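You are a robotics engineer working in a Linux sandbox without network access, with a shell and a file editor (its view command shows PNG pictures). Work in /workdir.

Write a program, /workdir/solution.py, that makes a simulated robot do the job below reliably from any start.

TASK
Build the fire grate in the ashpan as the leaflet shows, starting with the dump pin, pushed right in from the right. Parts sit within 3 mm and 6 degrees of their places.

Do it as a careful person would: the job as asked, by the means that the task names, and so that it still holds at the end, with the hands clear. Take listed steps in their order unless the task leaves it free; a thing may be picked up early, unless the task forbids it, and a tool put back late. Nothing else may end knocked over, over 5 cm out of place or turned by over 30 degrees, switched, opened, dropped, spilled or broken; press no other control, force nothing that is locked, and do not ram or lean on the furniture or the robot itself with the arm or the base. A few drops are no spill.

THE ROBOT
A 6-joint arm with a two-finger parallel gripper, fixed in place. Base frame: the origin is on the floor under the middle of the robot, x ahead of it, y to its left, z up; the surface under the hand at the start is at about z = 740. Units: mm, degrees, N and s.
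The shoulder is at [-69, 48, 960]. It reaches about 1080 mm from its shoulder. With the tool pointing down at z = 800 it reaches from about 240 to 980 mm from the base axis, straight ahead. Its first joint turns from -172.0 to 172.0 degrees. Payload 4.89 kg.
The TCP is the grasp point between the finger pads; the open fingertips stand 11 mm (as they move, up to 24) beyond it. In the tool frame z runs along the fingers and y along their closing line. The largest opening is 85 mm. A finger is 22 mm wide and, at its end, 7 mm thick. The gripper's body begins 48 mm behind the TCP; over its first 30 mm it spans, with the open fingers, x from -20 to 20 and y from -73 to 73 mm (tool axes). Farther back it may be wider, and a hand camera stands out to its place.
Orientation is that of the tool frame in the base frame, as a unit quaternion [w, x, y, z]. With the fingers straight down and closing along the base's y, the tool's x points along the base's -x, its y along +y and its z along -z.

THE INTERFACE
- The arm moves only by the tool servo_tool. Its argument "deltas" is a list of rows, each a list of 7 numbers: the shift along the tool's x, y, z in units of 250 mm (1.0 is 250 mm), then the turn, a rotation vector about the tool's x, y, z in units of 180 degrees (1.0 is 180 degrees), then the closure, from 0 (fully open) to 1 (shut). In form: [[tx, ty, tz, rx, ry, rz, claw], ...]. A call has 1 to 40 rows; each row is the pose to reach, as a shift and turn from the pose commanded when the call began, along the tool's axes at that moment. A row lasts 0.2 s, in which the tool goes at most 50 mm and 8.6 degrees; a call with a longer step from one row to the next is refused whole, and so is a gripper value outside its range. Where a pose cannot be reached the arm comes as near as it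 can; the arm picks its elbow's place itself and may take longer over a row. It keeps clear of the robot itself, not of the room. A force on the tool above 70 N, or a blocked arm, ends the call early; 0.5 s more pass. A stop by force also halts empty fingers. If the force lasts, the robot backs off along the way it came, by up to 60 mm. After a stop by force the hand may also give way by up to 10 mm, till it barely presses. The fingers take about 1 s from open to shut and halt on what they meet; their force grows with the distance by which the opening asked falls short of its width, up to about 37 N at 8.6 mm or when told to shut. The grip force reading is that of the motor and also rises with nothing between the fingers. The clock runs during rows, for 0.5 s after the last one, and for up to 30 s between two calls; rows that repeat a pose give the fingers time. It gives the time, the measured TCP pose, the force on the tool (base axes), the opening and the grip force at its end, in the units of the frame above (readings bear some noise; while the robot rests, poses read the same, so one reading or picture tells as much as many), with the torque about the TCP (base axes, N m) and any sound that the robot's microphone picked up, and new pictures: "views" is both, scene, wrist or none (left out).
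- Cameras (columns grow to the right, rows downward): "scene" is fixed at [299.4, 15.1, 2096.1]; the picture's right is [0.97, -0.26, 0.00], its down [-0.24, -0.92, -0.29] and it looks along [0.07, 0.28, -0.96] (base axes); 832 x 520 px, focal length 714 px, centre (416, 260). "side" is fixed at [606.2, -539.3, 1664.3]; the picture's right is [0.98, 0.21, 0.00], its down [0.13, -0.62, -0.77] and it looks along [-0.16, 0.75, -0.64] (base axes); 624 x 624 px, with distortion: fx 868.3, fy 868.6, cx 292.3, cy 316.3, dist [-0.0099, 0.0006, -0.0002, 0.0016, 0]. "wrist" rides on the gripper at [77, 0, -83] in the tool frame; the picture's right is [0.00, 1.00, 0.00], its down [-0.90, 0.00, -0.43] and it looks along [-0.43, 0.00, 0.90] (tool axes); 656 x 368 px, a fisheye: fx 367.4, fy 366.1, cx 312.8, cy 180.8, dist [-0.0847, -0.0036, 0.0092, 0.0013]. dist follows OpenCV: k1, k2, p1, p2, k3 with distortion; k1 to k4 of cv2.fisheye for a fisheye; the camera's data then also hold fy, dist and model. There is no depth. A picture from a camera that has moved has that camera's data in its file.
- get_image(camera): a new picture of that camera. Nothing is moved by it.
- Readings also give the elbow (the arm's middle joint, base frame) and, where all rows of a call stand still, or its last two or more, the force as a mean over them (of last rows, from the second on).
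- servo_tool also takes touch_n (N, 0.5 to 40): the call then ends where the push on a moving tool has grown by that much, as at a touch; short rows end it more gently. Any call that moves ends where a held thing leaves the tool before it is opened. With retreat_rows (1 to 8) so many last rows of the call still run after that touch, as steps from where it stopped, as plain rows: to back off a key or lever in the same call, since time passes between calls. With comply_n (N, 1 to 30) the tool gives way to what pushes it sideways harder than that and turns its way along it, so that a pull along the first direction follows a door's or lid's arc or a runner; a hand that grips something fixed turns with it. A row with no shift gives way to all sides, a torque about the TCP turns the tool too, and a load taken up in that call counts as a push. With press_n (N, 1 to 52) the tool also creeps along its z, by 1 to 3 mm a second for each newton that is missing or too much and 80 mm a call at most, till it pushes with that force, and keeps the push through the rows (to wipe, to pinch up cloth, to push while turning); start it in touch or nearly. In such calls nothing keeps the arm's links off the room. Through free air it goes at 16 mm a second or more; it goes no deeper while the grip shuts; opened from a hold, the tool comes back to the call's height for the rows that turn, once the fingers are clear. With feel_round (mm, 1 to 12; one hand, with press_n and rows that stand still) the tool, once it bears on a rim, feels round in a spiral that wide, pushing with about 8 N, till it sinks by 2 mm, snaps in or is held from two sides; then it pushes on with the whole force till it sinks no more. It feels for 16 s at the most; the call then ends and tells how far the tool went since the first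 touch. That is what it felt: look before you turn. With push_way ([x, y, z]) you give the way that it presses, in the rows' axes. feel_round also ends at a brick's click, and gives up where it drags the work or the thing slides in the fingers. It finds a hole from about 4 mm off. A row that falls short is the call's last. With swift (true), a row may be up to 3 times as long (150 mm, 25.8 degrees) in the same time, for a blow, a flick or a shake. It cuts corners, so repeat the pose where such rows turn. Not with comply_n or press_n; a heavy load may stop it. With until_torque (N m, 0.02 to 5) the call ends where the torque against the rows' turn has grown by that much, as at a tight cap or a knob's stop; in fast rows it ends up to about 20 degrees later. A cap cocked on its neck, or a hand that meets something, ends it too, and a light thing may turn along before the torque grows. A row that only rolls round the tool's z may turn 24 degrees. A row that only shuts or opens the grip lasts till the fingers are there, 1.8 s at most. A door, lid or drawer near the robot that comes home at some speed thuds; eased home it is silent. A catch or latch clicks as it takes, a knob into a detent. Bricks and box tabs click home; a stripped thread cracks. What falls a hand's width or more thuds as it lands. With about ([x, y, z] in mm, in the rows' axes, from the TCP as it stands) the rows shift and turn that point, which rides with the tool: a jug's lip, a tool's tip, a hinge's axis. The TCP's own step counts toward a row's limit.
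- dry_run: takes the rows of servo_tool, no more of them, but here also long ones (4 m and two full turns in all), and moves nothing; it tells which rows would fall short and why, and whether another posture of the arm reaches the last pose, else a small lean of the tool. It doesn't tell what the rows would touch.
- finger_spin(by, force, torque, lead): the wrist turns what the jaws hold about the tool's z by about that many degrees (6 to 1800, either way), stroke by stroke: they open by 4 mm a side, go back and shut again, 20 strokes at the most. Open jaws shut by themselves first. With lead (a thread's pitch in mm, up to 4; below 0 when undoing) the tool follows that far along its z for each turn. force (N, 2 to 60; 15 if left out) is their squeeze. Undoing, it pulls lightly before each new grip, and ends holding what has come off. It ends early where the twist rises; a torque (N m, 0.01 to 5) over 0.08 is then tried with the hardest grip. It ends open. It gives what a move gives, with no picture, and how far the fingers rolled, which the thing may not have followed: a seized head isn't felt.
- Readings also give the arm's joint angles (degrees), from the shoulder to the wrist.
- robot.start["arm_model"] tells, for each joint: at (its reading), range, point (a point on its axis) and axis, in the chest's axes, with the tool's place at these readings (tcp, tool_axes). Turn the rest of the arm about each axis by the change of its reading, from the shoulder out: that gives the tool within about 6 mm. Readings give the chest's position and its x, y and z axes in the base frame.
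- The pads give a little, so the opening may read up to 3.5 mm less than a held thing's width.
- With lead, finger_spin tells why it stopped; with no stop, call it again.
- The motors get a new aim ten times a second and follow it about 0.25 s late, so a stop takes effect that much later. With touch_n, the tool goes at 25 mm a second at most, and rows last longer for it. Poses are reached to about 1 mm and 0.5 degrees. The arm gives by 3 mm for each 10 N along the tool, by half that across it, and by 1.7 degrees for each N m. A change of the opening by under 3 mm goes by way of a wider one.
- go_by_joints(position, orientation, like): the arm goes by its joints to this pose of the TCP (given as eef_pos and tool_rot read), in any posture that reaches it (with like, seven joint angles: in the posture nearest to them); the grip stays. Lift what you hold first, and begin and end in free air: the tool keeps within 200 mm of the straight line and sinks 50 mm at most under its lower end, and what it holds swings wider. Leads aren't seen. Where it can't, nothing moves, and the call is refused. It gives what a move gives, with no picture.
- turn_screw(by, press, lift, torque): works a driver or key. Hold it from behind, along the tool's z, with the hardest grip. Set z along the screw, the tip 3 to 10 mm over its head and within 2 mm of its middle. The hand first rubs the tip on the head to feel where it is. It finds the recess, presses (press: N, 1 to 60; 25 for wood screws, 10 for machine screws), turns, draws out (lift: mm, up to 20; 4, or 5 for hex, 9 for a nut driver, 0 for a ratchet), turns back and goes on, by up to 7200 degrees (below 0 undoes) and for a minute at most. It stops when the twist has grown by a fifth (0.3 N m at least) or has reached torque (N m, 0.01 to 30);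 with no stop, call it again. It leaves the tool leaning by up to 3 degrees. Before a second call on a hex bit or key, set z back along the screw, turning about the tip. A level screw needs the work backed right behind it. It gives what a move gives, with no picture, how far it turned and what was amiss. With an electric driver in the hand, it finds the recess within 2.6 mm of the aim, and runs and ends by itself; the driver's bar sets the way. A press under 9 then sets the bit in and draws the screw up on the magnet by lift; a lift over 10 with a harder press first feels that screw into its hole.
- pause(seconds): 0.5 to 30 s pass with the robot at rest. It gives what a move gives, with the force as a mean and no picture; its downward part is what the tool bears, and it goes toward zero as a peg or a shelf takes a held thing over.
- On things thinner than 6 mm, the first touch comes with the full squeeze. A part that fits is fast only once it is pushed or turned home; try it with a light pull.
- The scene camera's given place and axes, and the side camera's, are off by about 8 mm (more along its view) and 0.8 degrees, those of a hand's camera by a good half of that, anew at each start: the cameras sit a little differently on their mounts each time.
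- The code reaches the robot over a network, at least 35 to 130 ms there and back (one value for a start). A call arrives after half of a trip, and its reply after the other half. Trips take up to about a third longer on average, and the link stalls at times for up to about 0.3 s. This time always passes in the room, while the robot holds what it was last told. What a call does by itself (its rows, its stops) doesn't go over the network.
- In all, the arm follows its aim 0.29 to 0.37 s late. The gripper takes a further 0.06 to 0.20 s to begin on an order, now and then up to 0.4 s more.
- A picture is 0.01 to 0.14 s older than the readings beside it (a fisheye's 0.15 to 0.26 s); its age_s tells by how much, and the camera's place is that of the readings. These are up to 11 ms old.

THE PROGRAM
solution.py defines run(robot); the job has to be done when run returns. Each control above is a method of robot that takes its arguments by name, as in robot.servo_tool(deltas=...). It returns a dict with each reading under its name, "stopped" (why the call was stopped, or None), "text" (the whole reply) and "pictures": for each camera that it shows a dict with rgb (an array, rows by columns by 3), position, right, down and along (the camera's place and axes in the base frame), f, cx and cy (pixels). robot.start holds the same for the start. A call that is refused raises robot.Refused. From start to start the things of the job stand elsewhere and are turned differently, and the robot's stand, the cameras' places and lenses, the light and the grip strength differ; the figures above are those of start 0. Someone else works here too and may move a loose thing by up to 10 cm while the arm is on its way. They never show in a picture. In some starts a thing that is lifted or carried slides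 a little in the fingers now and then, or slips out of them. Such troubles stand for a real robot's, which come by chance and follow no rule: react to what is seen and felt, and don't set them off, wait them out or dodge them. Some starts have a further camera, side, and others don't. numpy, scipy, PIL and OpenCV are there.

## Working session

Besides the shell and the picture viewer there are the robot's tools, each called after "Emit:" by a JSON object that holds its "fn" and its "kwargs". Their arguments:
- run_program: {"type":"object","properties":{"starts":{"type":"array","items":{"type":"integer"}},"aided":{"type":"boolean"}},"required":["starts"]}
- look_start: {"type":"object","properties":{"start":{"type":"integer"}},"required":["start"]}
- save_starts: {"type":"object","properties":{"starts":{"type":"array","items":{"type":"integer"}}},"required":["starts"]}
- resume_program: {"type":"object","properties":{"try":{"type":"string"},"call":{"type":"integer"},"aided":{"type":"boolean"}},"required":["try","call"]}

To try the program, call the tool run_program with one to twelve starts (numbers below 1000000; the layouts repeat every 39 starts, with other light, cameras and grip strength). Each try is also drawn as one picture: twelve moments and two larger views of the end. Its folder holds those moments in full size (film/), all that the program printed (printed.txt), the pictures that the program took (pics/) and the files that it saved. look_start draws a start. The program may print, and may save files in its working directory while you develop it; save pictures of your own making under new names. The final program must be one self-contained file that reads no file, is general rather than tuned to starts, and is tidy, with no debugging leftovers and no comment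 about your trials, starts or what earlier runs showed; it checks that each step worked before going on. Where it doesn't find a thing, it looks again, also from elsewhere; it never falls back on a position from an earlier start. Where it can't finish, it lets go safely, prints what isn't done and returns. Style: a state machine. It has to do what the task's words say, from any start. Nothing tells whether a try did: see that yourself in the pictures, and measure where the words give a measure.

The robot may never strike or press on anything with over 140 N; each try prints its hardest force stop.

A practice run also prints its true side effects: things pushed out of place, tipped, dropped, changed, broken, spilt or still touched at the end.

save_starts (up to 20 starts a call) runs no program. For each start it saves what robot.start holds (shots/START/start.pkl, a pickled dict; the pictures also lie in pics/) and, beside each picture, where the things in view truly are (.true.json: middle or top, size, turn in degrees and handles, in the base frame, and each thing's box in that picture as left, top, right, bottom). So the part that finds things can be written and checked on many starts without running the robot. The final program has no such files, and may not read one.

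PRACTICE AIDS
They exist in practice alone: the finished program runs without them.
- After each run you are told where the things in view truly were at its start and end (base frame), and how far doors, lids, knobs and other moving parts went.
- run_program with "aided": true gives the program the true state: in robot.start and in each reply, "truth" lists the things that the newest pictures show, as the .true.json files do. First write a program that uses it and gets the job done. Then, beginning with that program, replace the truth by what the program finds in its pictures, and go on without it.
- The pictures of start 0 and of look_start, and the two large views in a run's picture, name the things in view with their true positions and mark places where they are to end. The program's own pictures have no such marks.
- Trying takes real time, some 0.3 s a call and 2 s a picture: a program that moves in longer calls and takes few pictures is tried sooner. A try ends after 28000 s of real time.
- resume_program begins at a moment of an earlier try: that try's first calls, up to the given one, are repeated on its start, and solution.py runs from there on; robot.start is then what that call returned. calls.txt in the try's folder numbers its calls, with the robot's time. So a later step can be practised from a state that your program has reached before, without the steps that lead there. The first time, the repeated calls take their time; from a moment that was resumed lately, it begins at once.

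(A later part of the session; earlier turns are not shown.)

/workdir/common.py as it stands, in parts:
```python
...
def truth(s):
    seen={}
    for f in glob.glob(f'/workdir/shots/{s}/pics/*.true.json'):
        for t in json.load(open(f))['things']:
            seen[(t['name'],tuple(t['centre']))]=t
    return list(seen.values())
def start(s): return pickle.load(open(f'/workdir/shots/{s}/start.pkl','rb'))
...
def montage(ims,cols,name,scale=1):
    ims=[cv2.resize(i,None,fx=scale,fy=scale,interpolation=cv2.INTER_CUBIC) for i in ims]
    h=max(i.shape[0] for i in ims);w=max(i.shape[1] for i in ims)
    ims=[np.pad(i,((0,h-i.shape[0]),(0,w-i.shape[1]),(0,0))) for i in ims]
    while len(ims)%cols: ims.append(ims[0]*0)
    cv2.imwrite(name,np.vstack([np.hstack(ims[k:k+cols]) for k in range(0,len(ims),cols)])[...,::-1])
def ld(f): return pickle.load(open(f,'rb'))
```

View /workdir/v/a.png

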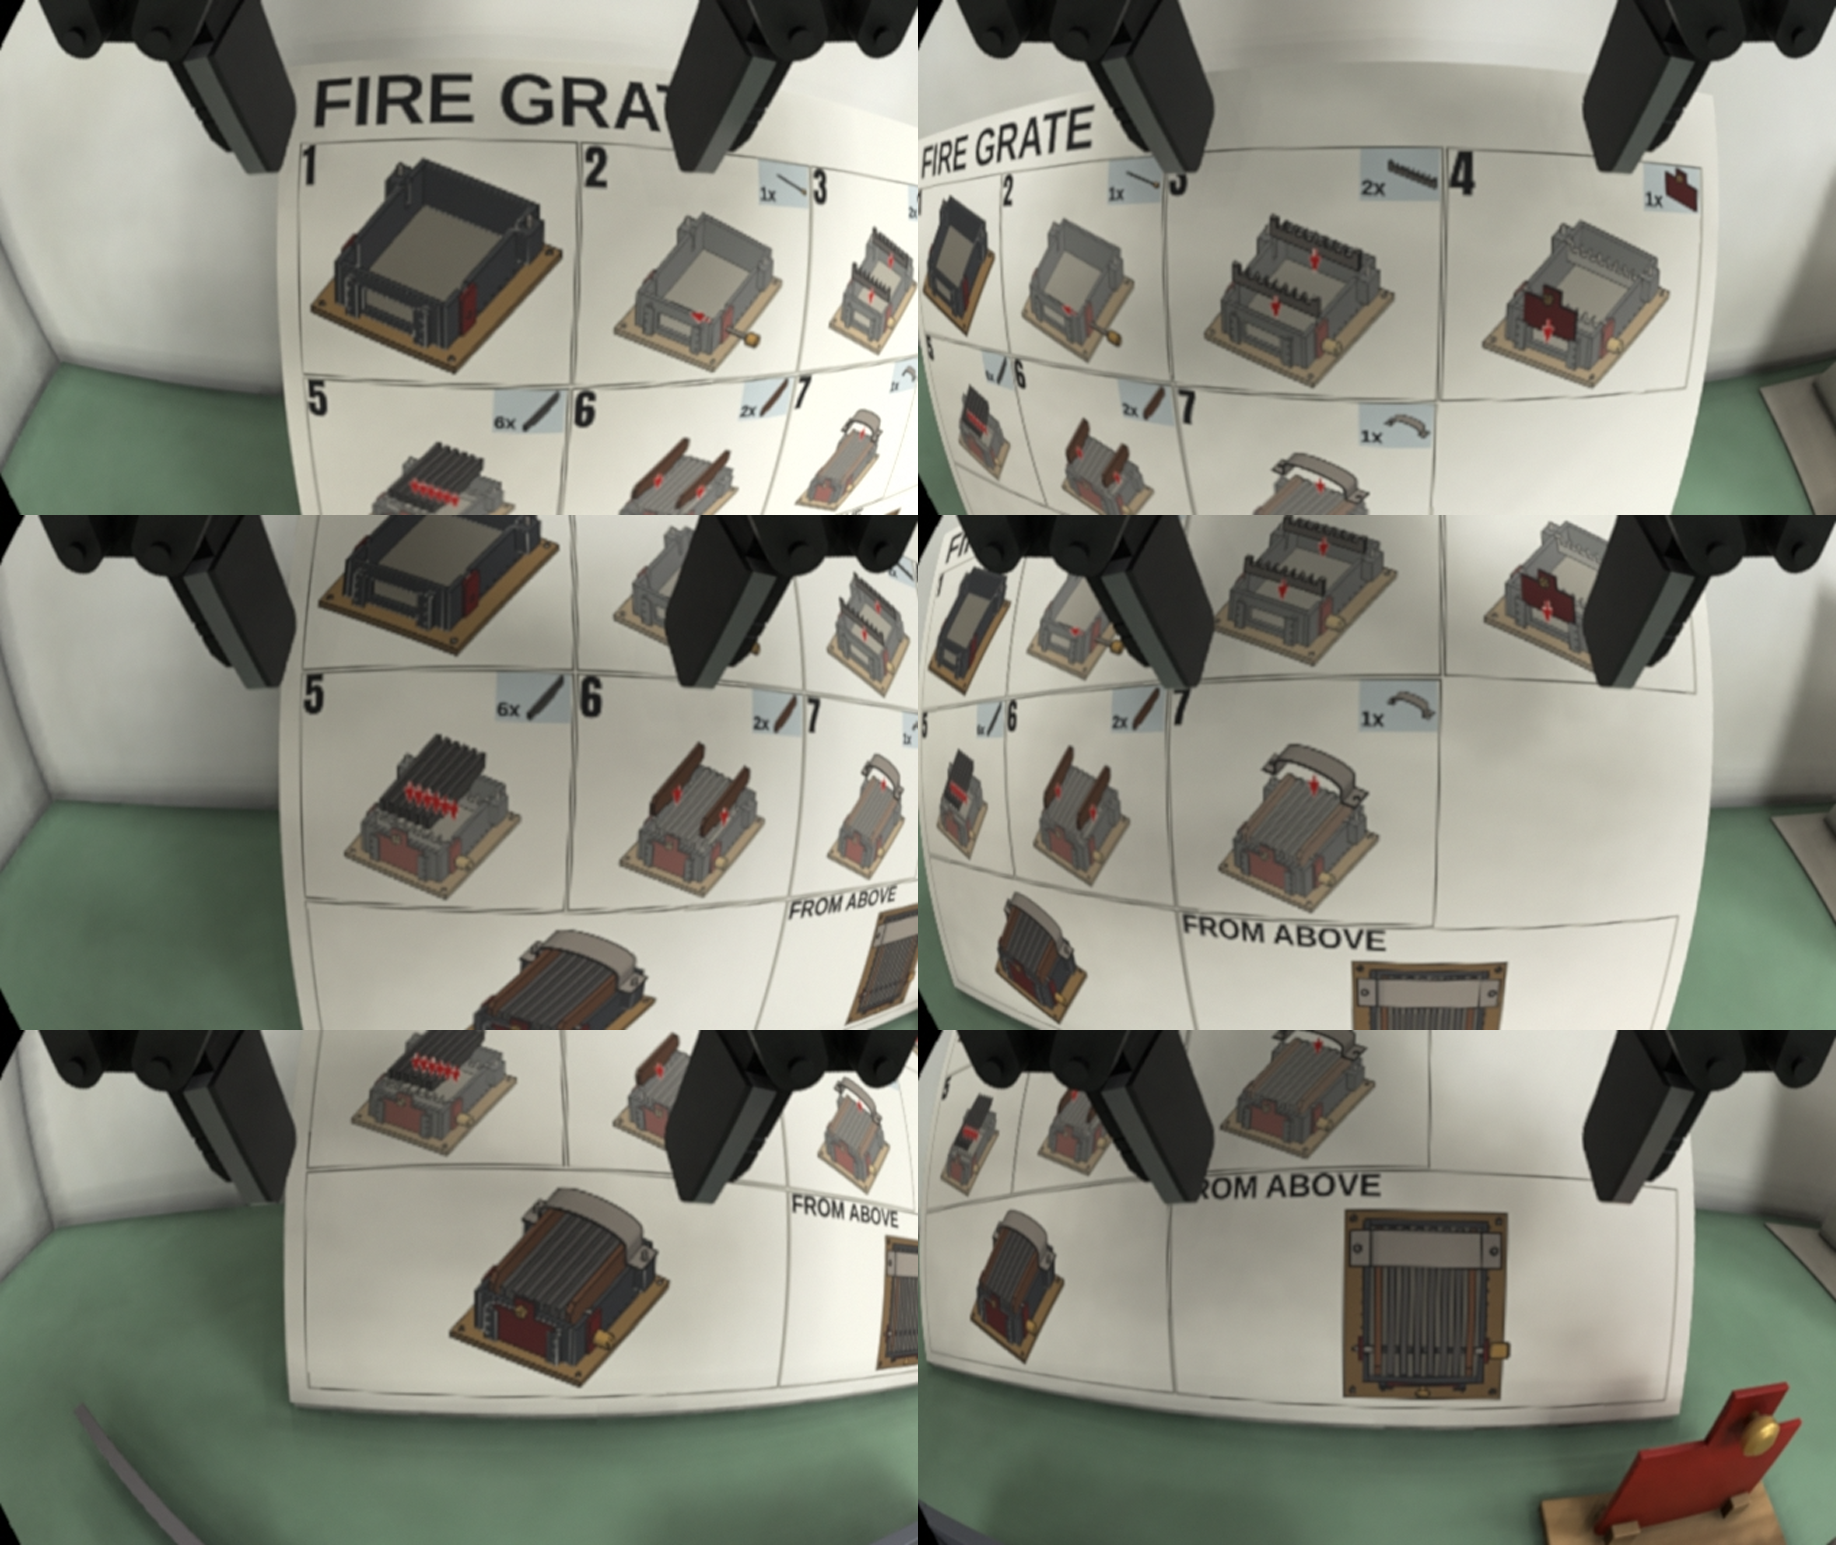

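```bash
cd /workdir; python3 - <<'E'
from common import *
d='runs/004_start0/'
def g(n):
    im=ld(d+n+'.pkl')['rgb'][::-1,::-1]
    return (255*(im/255.)**0.7).astype(np.uint8)
montage([g(n) for n in ['pan0','pan1','pan2','pan3','pan4','top']],2,'v/a.png',1.4)
montage([g(n) for n in ['bear0','bear1','bear2','rack0','rack1','pin','arch','bar']],2,'v/b.png',1.4)
E
```

```text
(no output)
```

View /workdir/v/a.png

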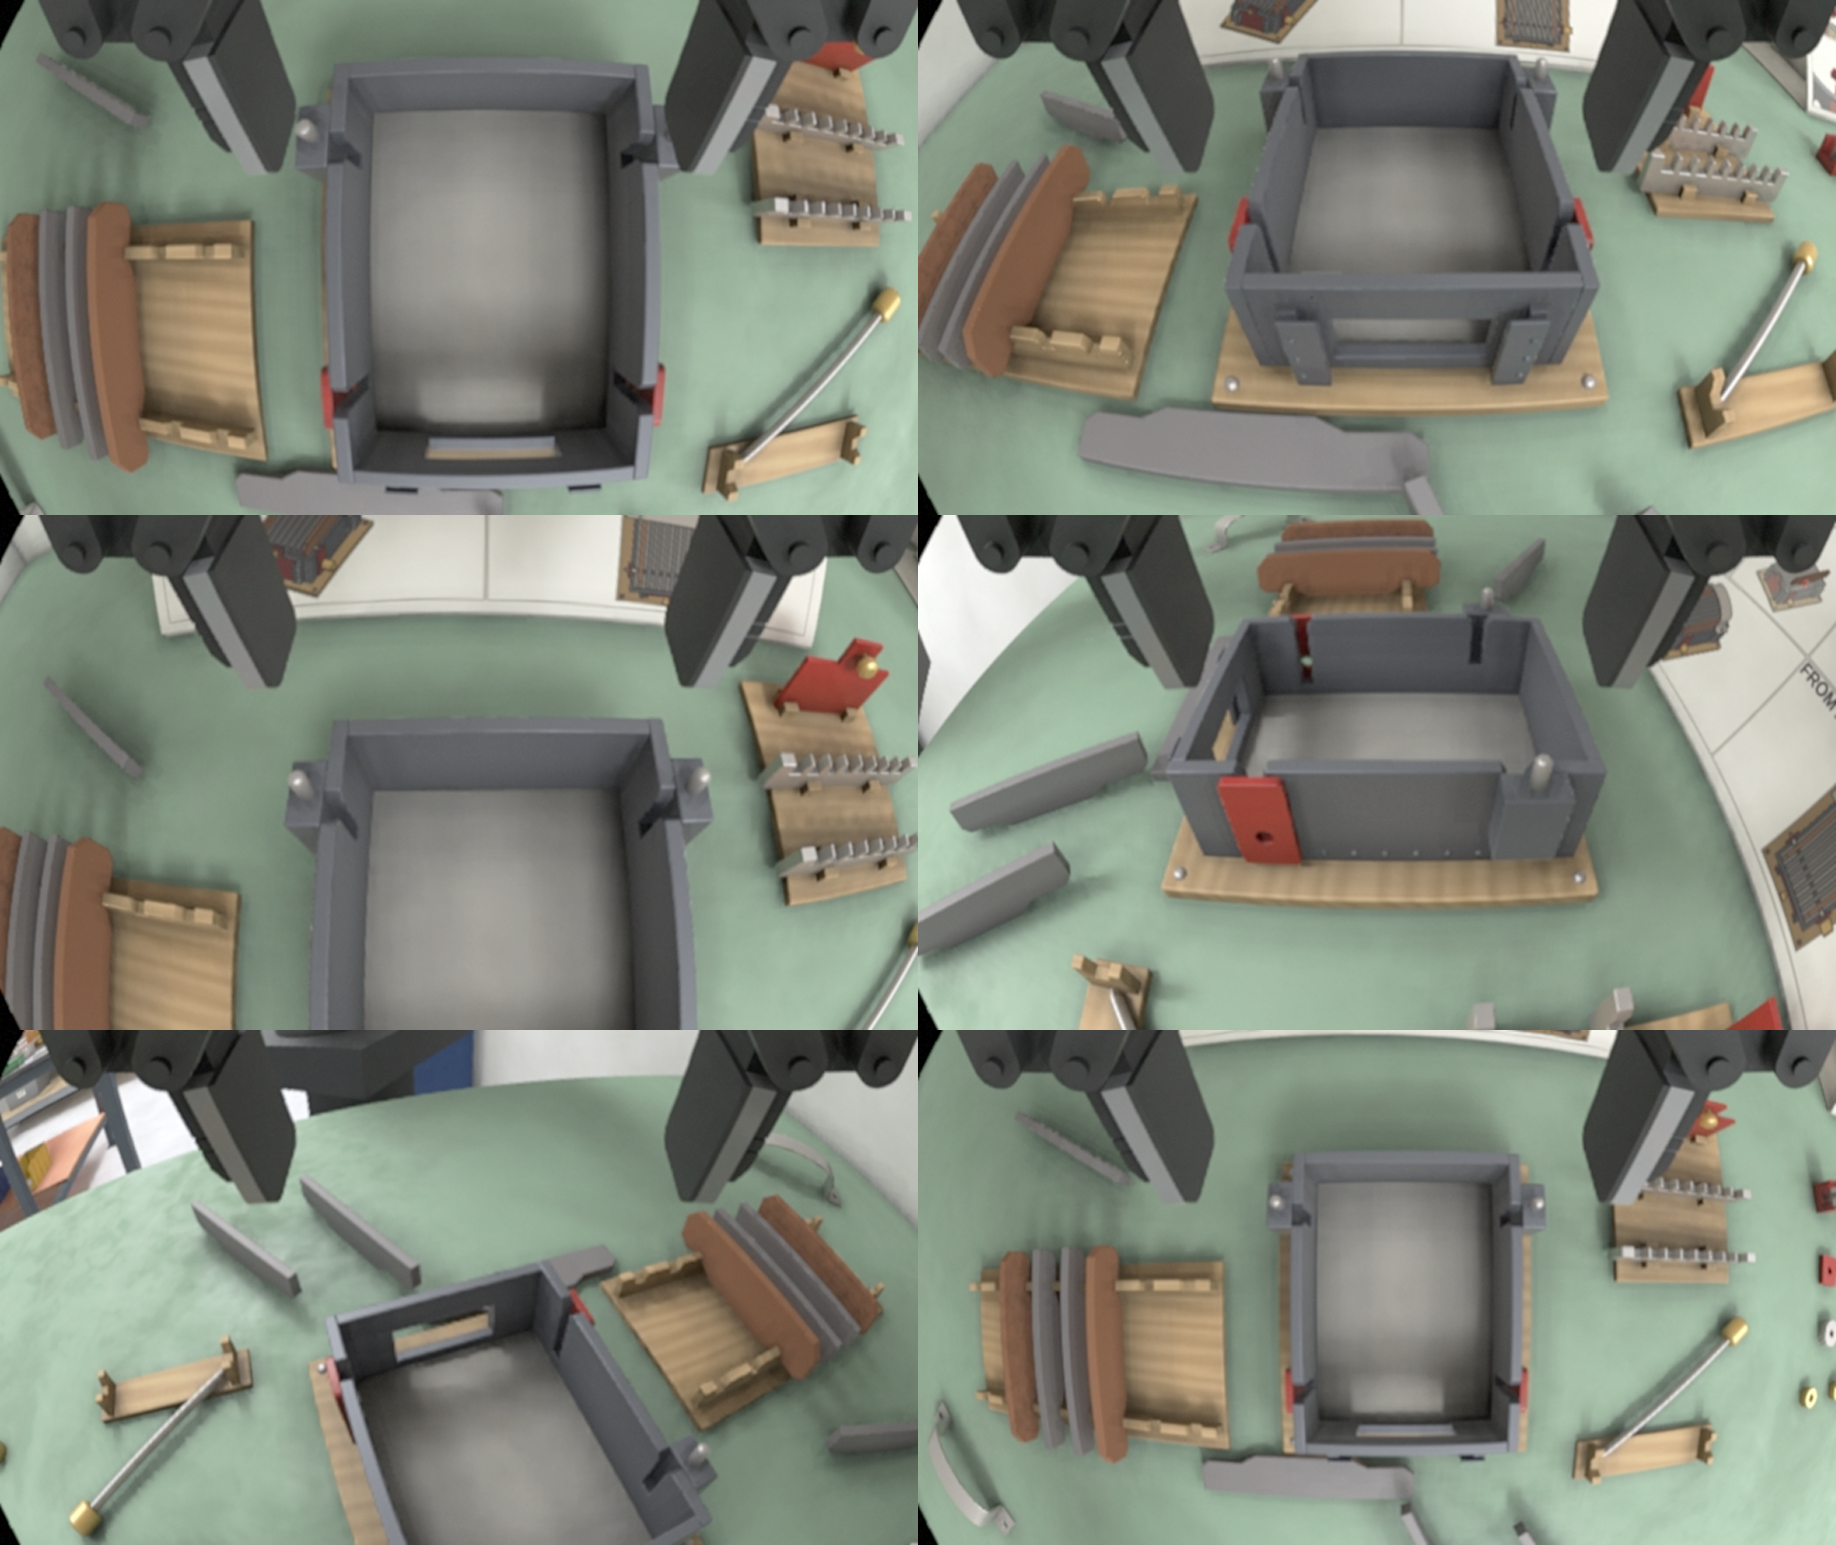

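View /workdir/v/b.png

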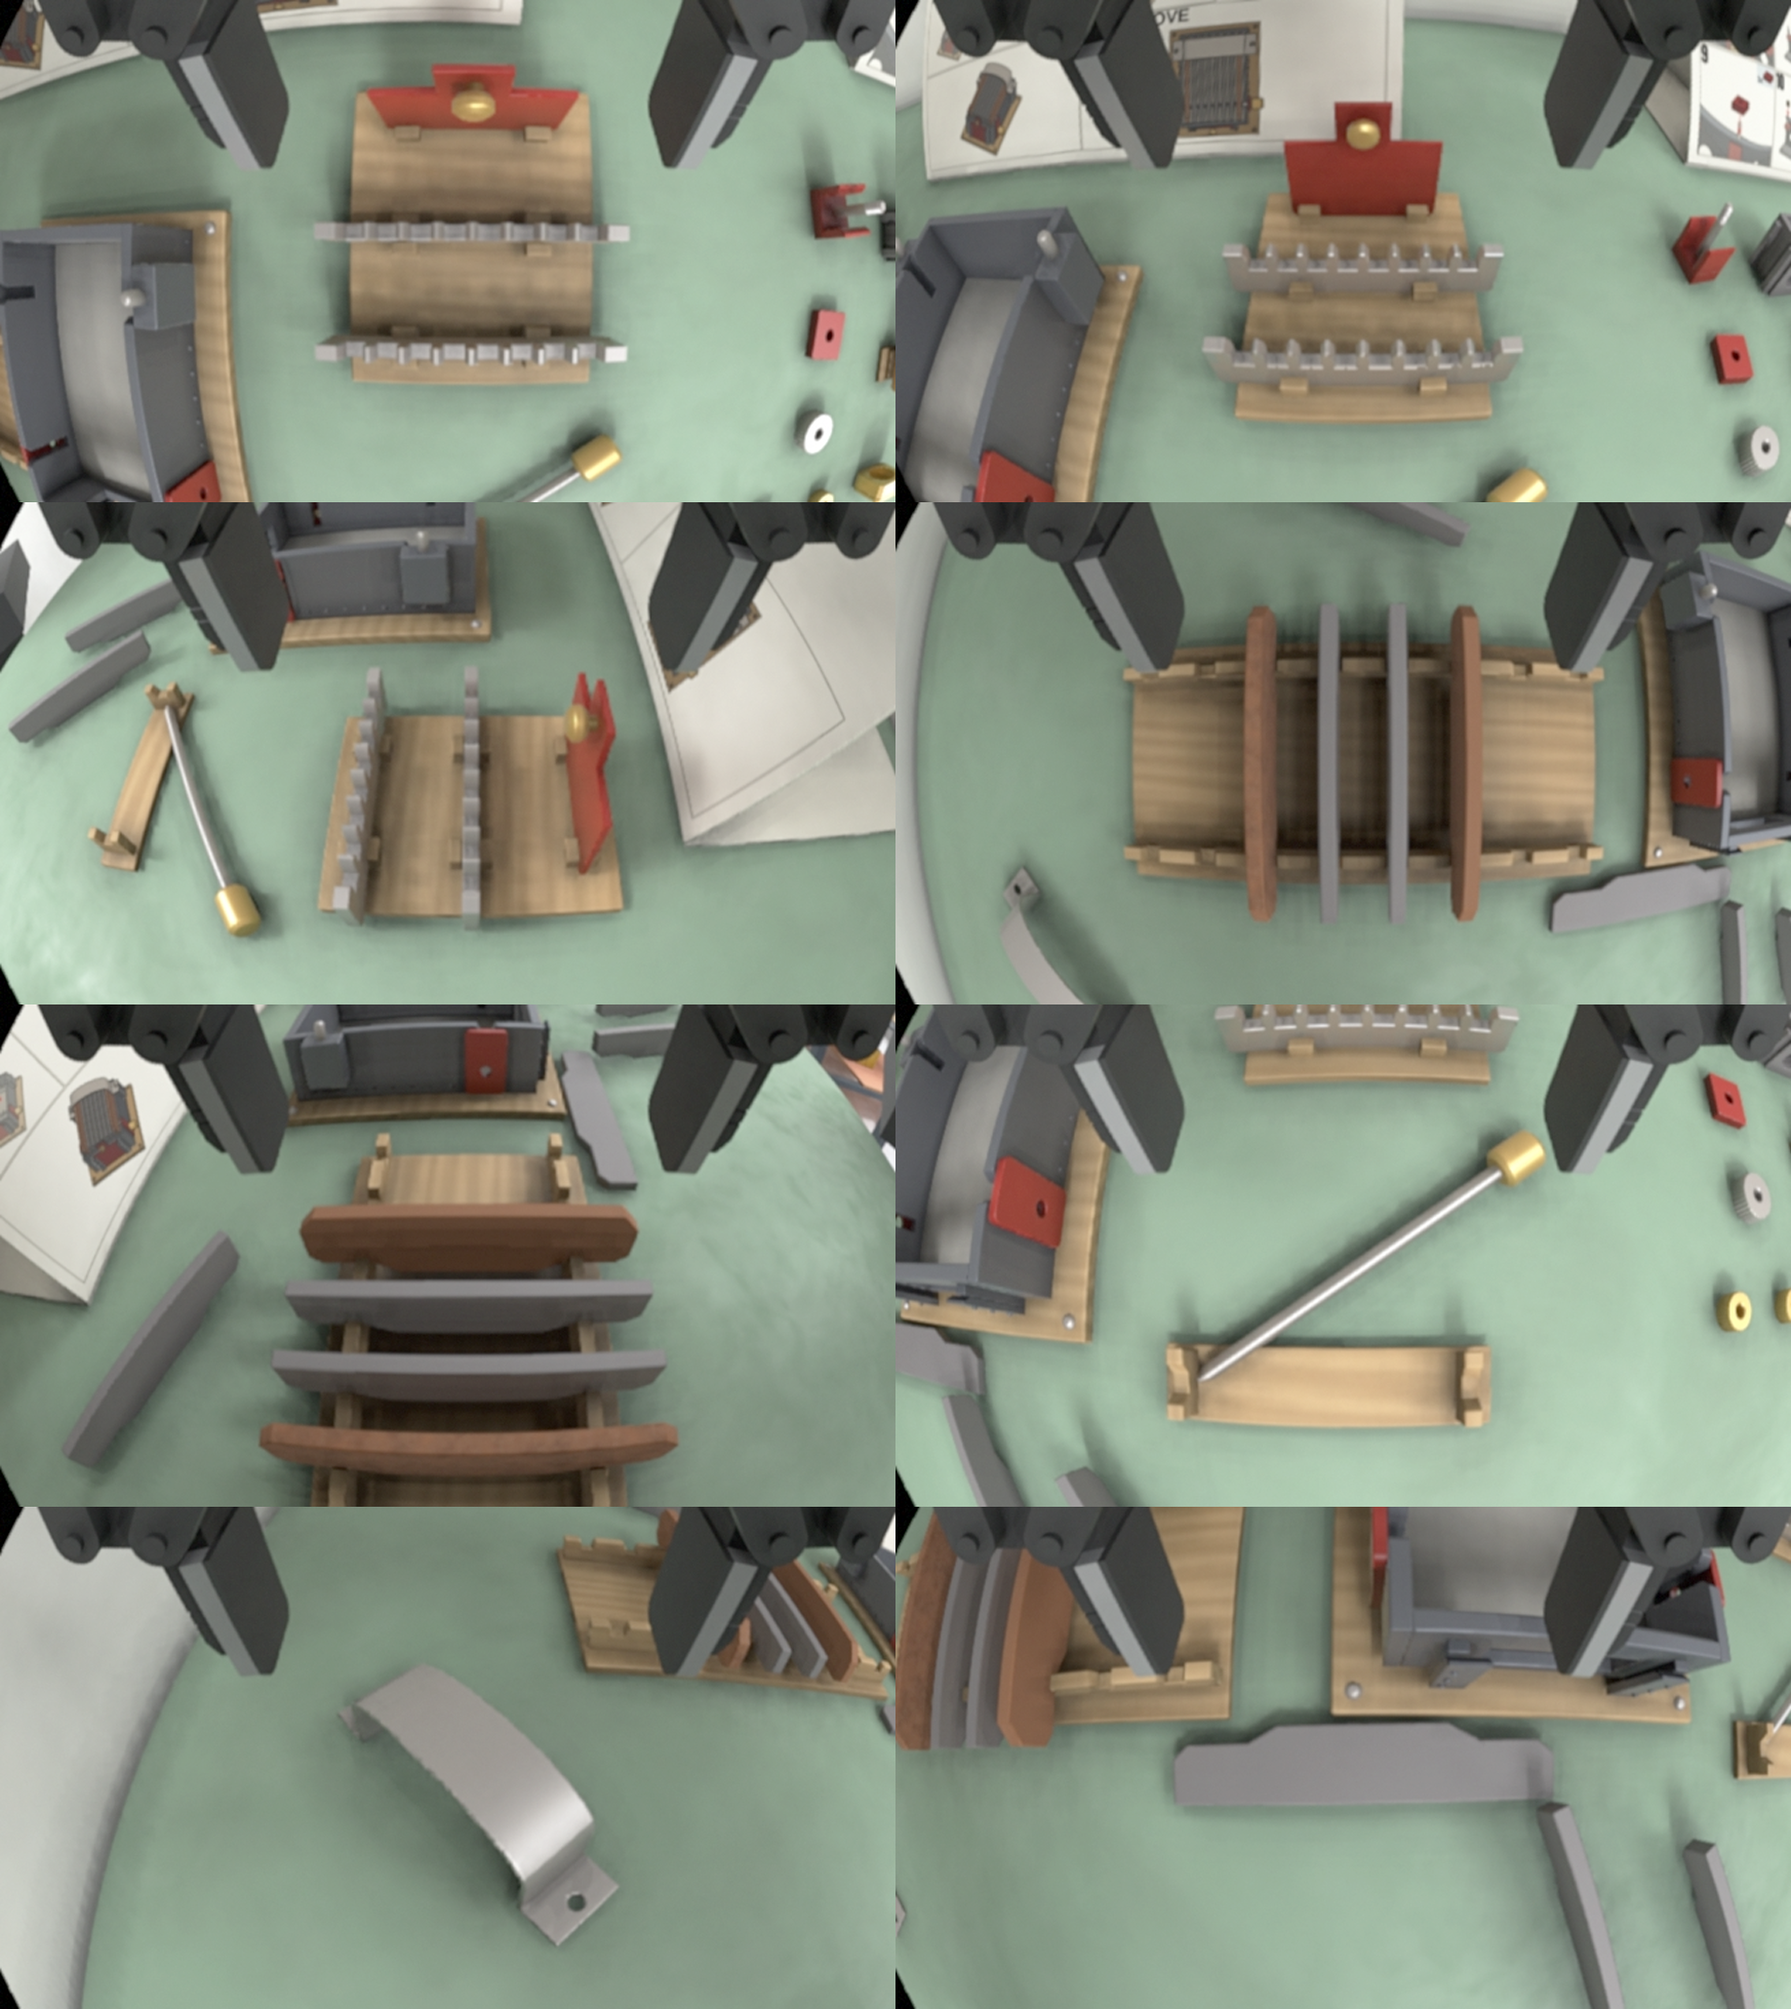

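```bash
cd /workdir; ls -l --time-style=full-iso runs/004_start0/{top,bar}.pkl
cat > ba.py <<'E'
from common import *
from scipy.spatial.transform import Rotation as Rot
from scipy.optimize import least_squares
import itertools,os
d='runs/004_start0/'
names=[os.path.basename(f)[:-4] for f in sorted(glob.glob(d+'*.pkl'))]
V=[ld(d+n+'.pkl') for n in names]
for v in V[:6]:
    Rc=np.stack([v['right'],v['down'],v['along']],1)
    print((v['R'].T@(v['position']-v['p'])).round(2),(v['R'].T@Rc).round(4).ravel())
sift=cv2.SIFT_create(contrastThreshold=0.02)
F=[]
for v in V:
    k,de=sift.detectAndCompute(cv2.cvtColor(v['rgb'],cv2.COLOR_RGB2GRAY),None)
    uv=np.array([a.pt for a in k])-0.25
    K=np.array([[v['f'],0,v['cx']],[0,v['fy'],v['cy']],[0,0,1]])
    n=cv2.fisheye.undistortPoints(uv[None].astype(float),K,np.array(v['dist']))[0]
    n=np.c_[n,np.ones(len(n))];n/=np.linalg.norm(n,axis=1)[:,None]
    F.append((uv,de,n))
M=[]
for i,j in itertools.combinations(range(len(V)),2):
    m=cv2.BFMatcher().knnMatch(F[i][1],F[j][1],k=2)
    for a,b in m:
        if a.distance<0.7*b.distance and np.linalg.norm(F[i][0][a.queryIdx]-F[j][0][a.trainIdx])>5:
            M.append((i,j,*F[i][2][a.queryIdx],*F[j][2][a.trainIdx]))
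M=np.array(M);I=M[:,0].astype(int);J=M[:,1].astype(int)
Rc=np.array([np.stack([v['right'],v['down'],v['along']],1) for v in V]);C=np.array([v['position'] for v in V])
def res(x):
    R=Rc@Rot.from_rotvec(x[3:6]/100).as_matrix();c=C+Rc@x[:3]
    a=np.einsum('nij,nj->ni',R[I],M[:,2:5]);b=np.einsum('nij,nj->ni',R[J],M[:,5:8]);t=c[J]-c[I]
    e=np.einsum('ni,ni->n',np.cross(a,b),t)
    return 367*e/np.sqrt((np.cross(a,t)**2).sum(1)+(np.cross(b,t)**2).sum(1))
x=np.zeros(6)
for sc in (4,2,1,.5):
    x=least_squares(lambda x:np.r_[res(x),x[:3]/20],x,loss='cauchy',f_scale=sc).x
    r=res(x);print(x.round(2),len(r),(abs(r)<1).mean(),np.median(abs(r)))
for i in range(len(V)):
    k=((I==i)|(J==i))&(abs(r)<4);print(names[i],k.sum(),np.median(abs(r[k])).round(2))
E
python3 ba.py
```

```text
-rw-r--r-- 1 agent agent 725011 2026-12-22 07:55:21.317078933 +0000 runs/004_start0/bar.pkl
-rw-r--r-- 1 agent agent 725011 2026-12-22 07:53:39.845212578 +0000 runs/004_start0/top.pkl
[ 76.72   0.58 -83.85] [ 1.000e-04 -9.023e-01 -4.311e-01  1.000e+00  3.000e-04 -4.000e-04
  5.000e-04 -4.312e-01  9.023e-01]
[ 77.06   0.48 -83.85] [-4.000e-04 -9.024e-01 -4.309e-01  1.000e+00 -1.000e-04 -6.000e-04
  6.000e-04 -4.309e-01  9.024e-01]
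[ 76.88   0.52 -84.1 ] [ 5.000e-04 -9.022e-01 -4.312e-01  9.999e-01  4.000e-04  3.000e-04
 -1.000e-04 -4.312e-01  9.023e-01]
[ 76.46   0.52 -83.61] [ 6.000e-04 -9.026e-01 -4.305e-01  1.000e+00 -1.000e-04  1.800e-03
 -1.600e-03 -4.306e-01  9.025e-01]
[ 76.08  -0.47 -84.02] [ 1.000e-03 -9.029e-01 -4.298e-01  1.000e+00  8.000e-04  8.000e-04
 -5.000e-04 -4.300e-01  9.029e-01]
[ 76.29   0.32 -83.3 ] [-1.000e-04 -9.022e-01 -4.312e-01  1.000e+00 -6.000e-04  9.000e-04
 -1.000e-03 -4.311e-01  9.023e-01]
[-0.28  1.51 13.22 -0.41  0.17  0.05] 8991 0.34579023467912356 15.327868659448008
[-0.04  1.64 13.28 -0.37  0.14  0.04] 8991 0.34679123568012454 15.3295524312421
[ 0.02  1.77 13.21 -0.35  0.14  0.04] 8991 0.34679123568012454 15.324104260450627
[ 0.05  1.89 13.12 -0.34  0.14  0.04] 8991 0.3469024580135691 15.288116579212442
arch 3 0.55
bar 26 0.38
bear0 60 0.47
bear1 151 0.29
bear2 40 0.65
leaf 762 0.31
leaf00 406 0.37
leaf01 572 0.33
leaf02 434 0.38
leaf10 580 0.33
leaf11 906 0.3
leaf12 684 0.31
leaf20 473 0.32
leaf21 776 0.31
leaf22 497 0.3
pan0 157 0.48
pan1 114 0.27
pan2 177 0.29
pan3 266 0.27
pan4 80 0.7
pin 47 0.59
rack0 25 0.47
rack1 165 0.34
top 139 0.53
```

```bash
cd /workdir; cat > explib.py <<'E'
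import numpy as np, cv2, pickle
from scipy.spatial.transform import Rotation as Rot
np.set_printoptions(precision=2,suppress=True,linewidth=170)
def q2R(q): return Rot.from_quat([q[1],q[2],q[3],q[0]]).as_matrix()
def Rz(d): return Rot.from_euler('z',d,degrees=True).as_matrix()
def Rx(d): return Rot.from_euler('x',d,degrees=True).as_matrix()
def Ry(d): return Rot.from_euler('y',d,degrees=True).as_matrix()
DOWN=np.diag([-1.,1,-1])
CAMP=np.array([77.,0,-83]); CAMA=np.array([-0.4308,0,0.9025])
class Arm:
    def __init__(s,robot):
        s.r=robot; s.upd(robot.start); s.claw=0.; s.cp=s.p.copy(); s.cR=s.R.copy()
    def upd(s,o):
        s.o=o; s.p=np.array(o['eef_pos'],float); s.R=q2R(o['tool_rot'])
    def move(s,p=None,R=None,claw=None,step=40,astep=7,hold=1,**kw):
        if R is None:R=s.cR
        if p is None:p=s.cp
        if claw is not None:s.claw=claw
        d=s.cR.T@(np.array(p,float)-s.cp); rv=Rot.from_matrix(s.cR.T@R).as_rotvec(degrees=True)
        n=int(max(1,np.ceil(np.linalg.norm(d)/step),np.ceil(np.linalg.norm(rv)/astep)))
        rows=[[*(d*min(k,n)/n/250),*(rv*min(k,n)/n/180),s.claw] for k in range(1,n+1+hold)]
        kw.setdefault('views','none')
        o=s.r.servo_tool(deltas=[[float(x) for x in r] for r in rows[:40]],**kw); s.upd(o)
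        s.cp=np.array(p,float); s.cR=R
        if o['stopped']: print('STOP',o['stopped']); s.cp=s.p.copy(); s.cR=s.R.copy()
        return o
    def err(s): return s.p-s.cp, Rot.from_matrix(s.R@s.cR.T).as_rotvec(degrees=True)
    def pic(s,name,cam='wrist'):
        o=s.r.get_image(camera=cam); c=o['pictures'][cam]
        if 'eef_pos' in o: s.upd(o)
        pickle.dump(dict(c,p=s.p,R=s.R,opening=s.o['opening']),open(name+'.pkl','wb'))
        return o
def campose(target,dist,R):
    return np.array(target,float)-R@CAMA*dist-R@CAMP
E
cat explib.py > solution.py; cat >> solution.py <<'E'
def run(robot):
    a=Arm(robot)
    K=Rz(-45); O=np.array([707,374,0.])+K@np.array([-190,-110,0])
    W=lambda x,y,z:O+K@np.array([x,y,z],float)
    def look(name,t,dist,yaw,tilt):
        R=K@Rz(90+yaw)@Ry(25.5-tilt)@DOWN
        p=campose(W(*t),dist,R)
        a.move([*a.cp[:2],max(a.cp[2],p[2],900)],hold=0)
        a.move([*p[:2],max(a.cp[2],p[2])],R,hold=0)
        o=a.move(p,R,hold=1)
        e0=a.err(); a.upd(robot.pause(seconds=0.5)); e1=a.err()
        o=a.pic(name)
        print(name,p,*e0,*e1,*a.err())
        return o
    o=look('p00',(0,0,790),200,0,0); print(o['text'],list(o))
    look('p01',(0,-75,775),150,0,60)
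    look('p02',(0,-75,785),160,0,10)
    look('p03',(-30,-70,780),160,-45,45)
    look('p04',(-55,-45,780),150,-90,55)
    look('p05',(-55,45,785),160,-90,55)
    look('p06',(-20,0,790),180,-90,15)
    look('r0',(-150,-40,760),170,-90,10)
    look('r1',(-160,-90,760),150,0,55)
    look('r2',(-300,-90,760),150,0,55)
    look('r3',(-300,-40,760),170,0,5)
    look('r4',(-180,-40,770),170,70,50)
    look('a0',(-412,-170,760),170,41,0)
    look('a1',(-412,-170,760),170,-49,55)
    look('a2',(-412,-170,760),170,41,55)
    look('a3',(-412,-170,760),170,-49,0)
    look('b0',(-60,-116,745),170,10,0)
    look('b1',(32,-195,755),160,113,55)
    look('p07',(30,-70,780),160,45,45)
    look('p08',(55,-45,780),150,90,55)
    look('p09',(55,45,785),160,90,50)
    look('p10',(20,0,790),180,90,15)
    look('p11',(0,30,790),190,135,30)
    look('p12',(0,-40,790),190,140,15)
    look('c0',(190,25,760),150,0,60)
    look('c1',(190,70,765),165,0,25)
    look('c2',(190,110,785),150,0,55)
    look('c3',(190,90,785),170,90,45)
    look('c4',(190,70,765),190,90,0)
    look('d0',(190,-110,750),150,0,55)
    look('d1',(190,-110,750),150,90,45)
    look('d2',(190,-65,750),170,35,0)
    # gripper
    R=K@Rz(90)@DOWN
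    a.move(W(-100,-250,900),R)
    for c in (0,.3,.5,.7,.85,1):
        o=a.move(claw=c,hold=6); a.pic(f'g{int(c*100)}'); print(c,o['opening'],o['finger_force'])
    for c in (1,.8,.6,0.):
        a.move(W(-100,-250,785),R,claw=c,hold=5)
        o=a.move(W(-100,-250,740),R,step=2,touch_n=2,hold=0); print(c,o['text'])
        a.upd(robot.pause(seconds=1)); print(a.o['text'])
        o=a.move(a.cp+[0,0,20],hold=4); print(*a.err())
    a.move(W(-100,-250,900),R,claw=0.8)
    for k,y in enumerate((0,45,90,135)):
        a.move(W(-100,-100,900),K@Rz(90+y)@DOWN,hold=3); a.pic(f'side{k}','side')
E
```

```text
(no output)
```

Emit:
{"fn": "run_program", "kwargs": {"starts": [0], "aided": true}}

```text
start 0: the program ran to its end; ended at 267 s after 198 calls; force stops 0; side effects: none; picture: runs/005_start0/film.png
truly, at the start (base frame, mm): tall side bar middle [272.0, 598.0, 768.0], turned -45.0 degrees; grey fire bar middle [402.0, 677.0, 754.0], turned 16.0 degrees; grey fire bar middle [371.0, 391.0, 743.0], turned -23.0 degrees; grey fire bar middle [293.0, 576.0, 764.0], turned -45.0 degrees; grey fire bar middle [315.0, 555.0, 764.0], turned -45.0 degrees; grey fire bar middle [429.0, 202.0, 754.0], turned 168.0 degrees; grey fire bar middle [380.0, 270.0, 754.0], turned -22.0 degrees; tall side bar middle [336.0, 534.0, 768.0], turned -45.0 degrees; toothed bearer middle [647.0, 315.0, 759.0], turned -45.0 degrees; toothed bearer middle [679.0, 346.0, 759.0], turned -45.0 degrees; red damper middle [707.0, 374.0, 779.0], turned -45.0 degrees; dump pin middle [585.0, 249.0, 748.0], turned -10.0 degrees; steel fire arch middle [83.0, 602.0, 760.0], turned 86.0 degrees
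truly, at the end (base frame, mm): tall side bar middle [272.0, 598.0, 768.0], turned -45.0 degrees; grey fire bar middle [402.0, 677.0, 754.0], turned 16.0 degrees; grey fire bar middle [371.0, 391.0, 743.0], turned -23.0 degrees; grey fire bar middle [293.0, 576.0, 764.0], turned -45.0 degrees; grey fire bar middle [315.0, 555.0, 764.0], turned -45.0 degrees; grey fire bar middle [429.0, 202.0, 754.0], turned 168.0 degrees; grey fire bar middle [380.0, 270.0, 754.0], turned -22.0 degrees; tall side bar middle [336.0, 534.0, 768.0], turned -45.0 degrees; toothed bearer middle [647.0, 315.0, 759.0], turned -45.0 degrees; toothed bearer middle [679.0, 346.0, 759.0], turned -45.0 degrees; red damper middle [707.0, 374.0, 779.0], turned -45.0 degrees; dump pin middle [585.0, 249.0, 748.0], turned -10.0 degrees; steel fire arch middle [83.0, 602.0, 760.0], turned 86.0 degrees; fire grate leaflet middle [688.0, 618.0, 873.0], turned -47.0 degrees
14.6, 0.0, 144.1, 158.6, 90.0, -5.9]
elbow: [139.3, 73.4, 1371.7]
chest position: [-0.2, -0.1, 960.0]
chest axes: [[1.0, 0.0, 0.0], [0.0, 1.0, 0.0], [0.0, 0.0, 1.0]]
[ 1.5 -0.1  0.3] [0. 0. 0.]
STOP stopped in row 14: the force on the tool changed by as much as was asked; the commanded pose now lies on the row's line, as far along as the tool got
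0.6 clock: 241.4
eef_pos: [247.7, 325.2, 763.1]
tool_rot: [0.0, -0.382, 0.924, 0.0]
contact_force: [-0.2, -1.6, -0.4]
moment: [-0.01, 0.01, -0.06]
opening: 34.1
finger_force: 0.1
joint angles: [39.1, 14.9, 0.0, 143.9, 158.8, 90.0, -5.8]
elbow: [138.8, 73.9, 1371.4]
joints allow a turn about the tool's z of: [180.0, -170.0]
chest position: [-0.2, -0.1, 960.0]
chest axes: [[1.0, 0.0, 0.0], [0.0, 1.0, 0.0], [0.0, 0.0, 1.0]]
stopped in row 14: the force on the tool changed by as much as was asked; the commanded pose now lies on the row's line, as far along as the tool got
clock: 243.0
eef_pos: [247.7, 325.2, 763.1]
tool_rot: [0.0, -0.382, 0.924, 0.0]
contact_force: [-0.2, -0.2, 0.2]
mean force: [-0.14, -0.27, 0.25]
moment: [-0.02, 0.01, 0.01]
opening: 34.1
finger_force: 0.0
joint angles: [39.1, 14.9, 0.0, 143.9, 158.8, 90.0, -5.9]
elbow: [138.8, 73.9, 1371.4]
chest position: [-0.2, -0.1, 960.0]
chest axes: [[1.0, 0.0, 0.0], [0.0, 1.0, 0.0], [0.0, 0.0, 1.0]]
[-0.1 -0.1  0.3] [0. 0. 0.]
STOP stopped in row 19: the force on the tool changed by as much as was asked; the commanded pose now lies on the row's line, as far along as the tool got
0.0 clock: 251.1
eef_pos: [247.3, 323.1, 750.8]
tool_rot: [0.0, -0.385, 0.923, 0.0]
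contact_force: [0.2, -0.2, 1.2]
moment: [-0.01, -0.01, -0.01]
opening: 85.4
finger_force: 0.0
joint angles: [38.9, 17.4, 0.0, 144.5, 161.9, 90.0, -6.4]
elbow: [154.8, 86.4, 1364.9]
joints allow a turn about the tool's z of: [180.0, -160.0]
chest position: [-0.2, -0.1, 960.0]
chest axes: [[1.0, 0.0, 0.0], [0.0, 1.0, 0.0], [0.0, 0.0, 1.0]]
stopped in row 19: the force on the tool changed by as much as was asked; the commanded pose now lies on the row's line, as far along as the tool got
clock: 252.7
eef_pos: [247.3, 323.1, 750.8]
tool_rot: [0.0, -0.385, 0.923, 0.0]
contact_force: [-0.7, -0.7, 0.7]
mean force: [-0.21, 0.01, 0.58]
moment: [0.02, 0.02, -0.03]
opening: 85.4
finger_force: 0.0
joint angles: [38.9, 17.4, 0.0, 144.5, 161.9, 90.0, -6.4]
elbow: [154.8, 86.4, 1364.9]
chest position: [-0.2, -0.1, 960.0]
chest axes: [[1.0, 0.0, 0.0], [0.0, 1.0, 0.0], [0.0, 0.0, 1.0]]
[ 0.2  1.3 -0.7] [0.11 0.04 0.  ]
```

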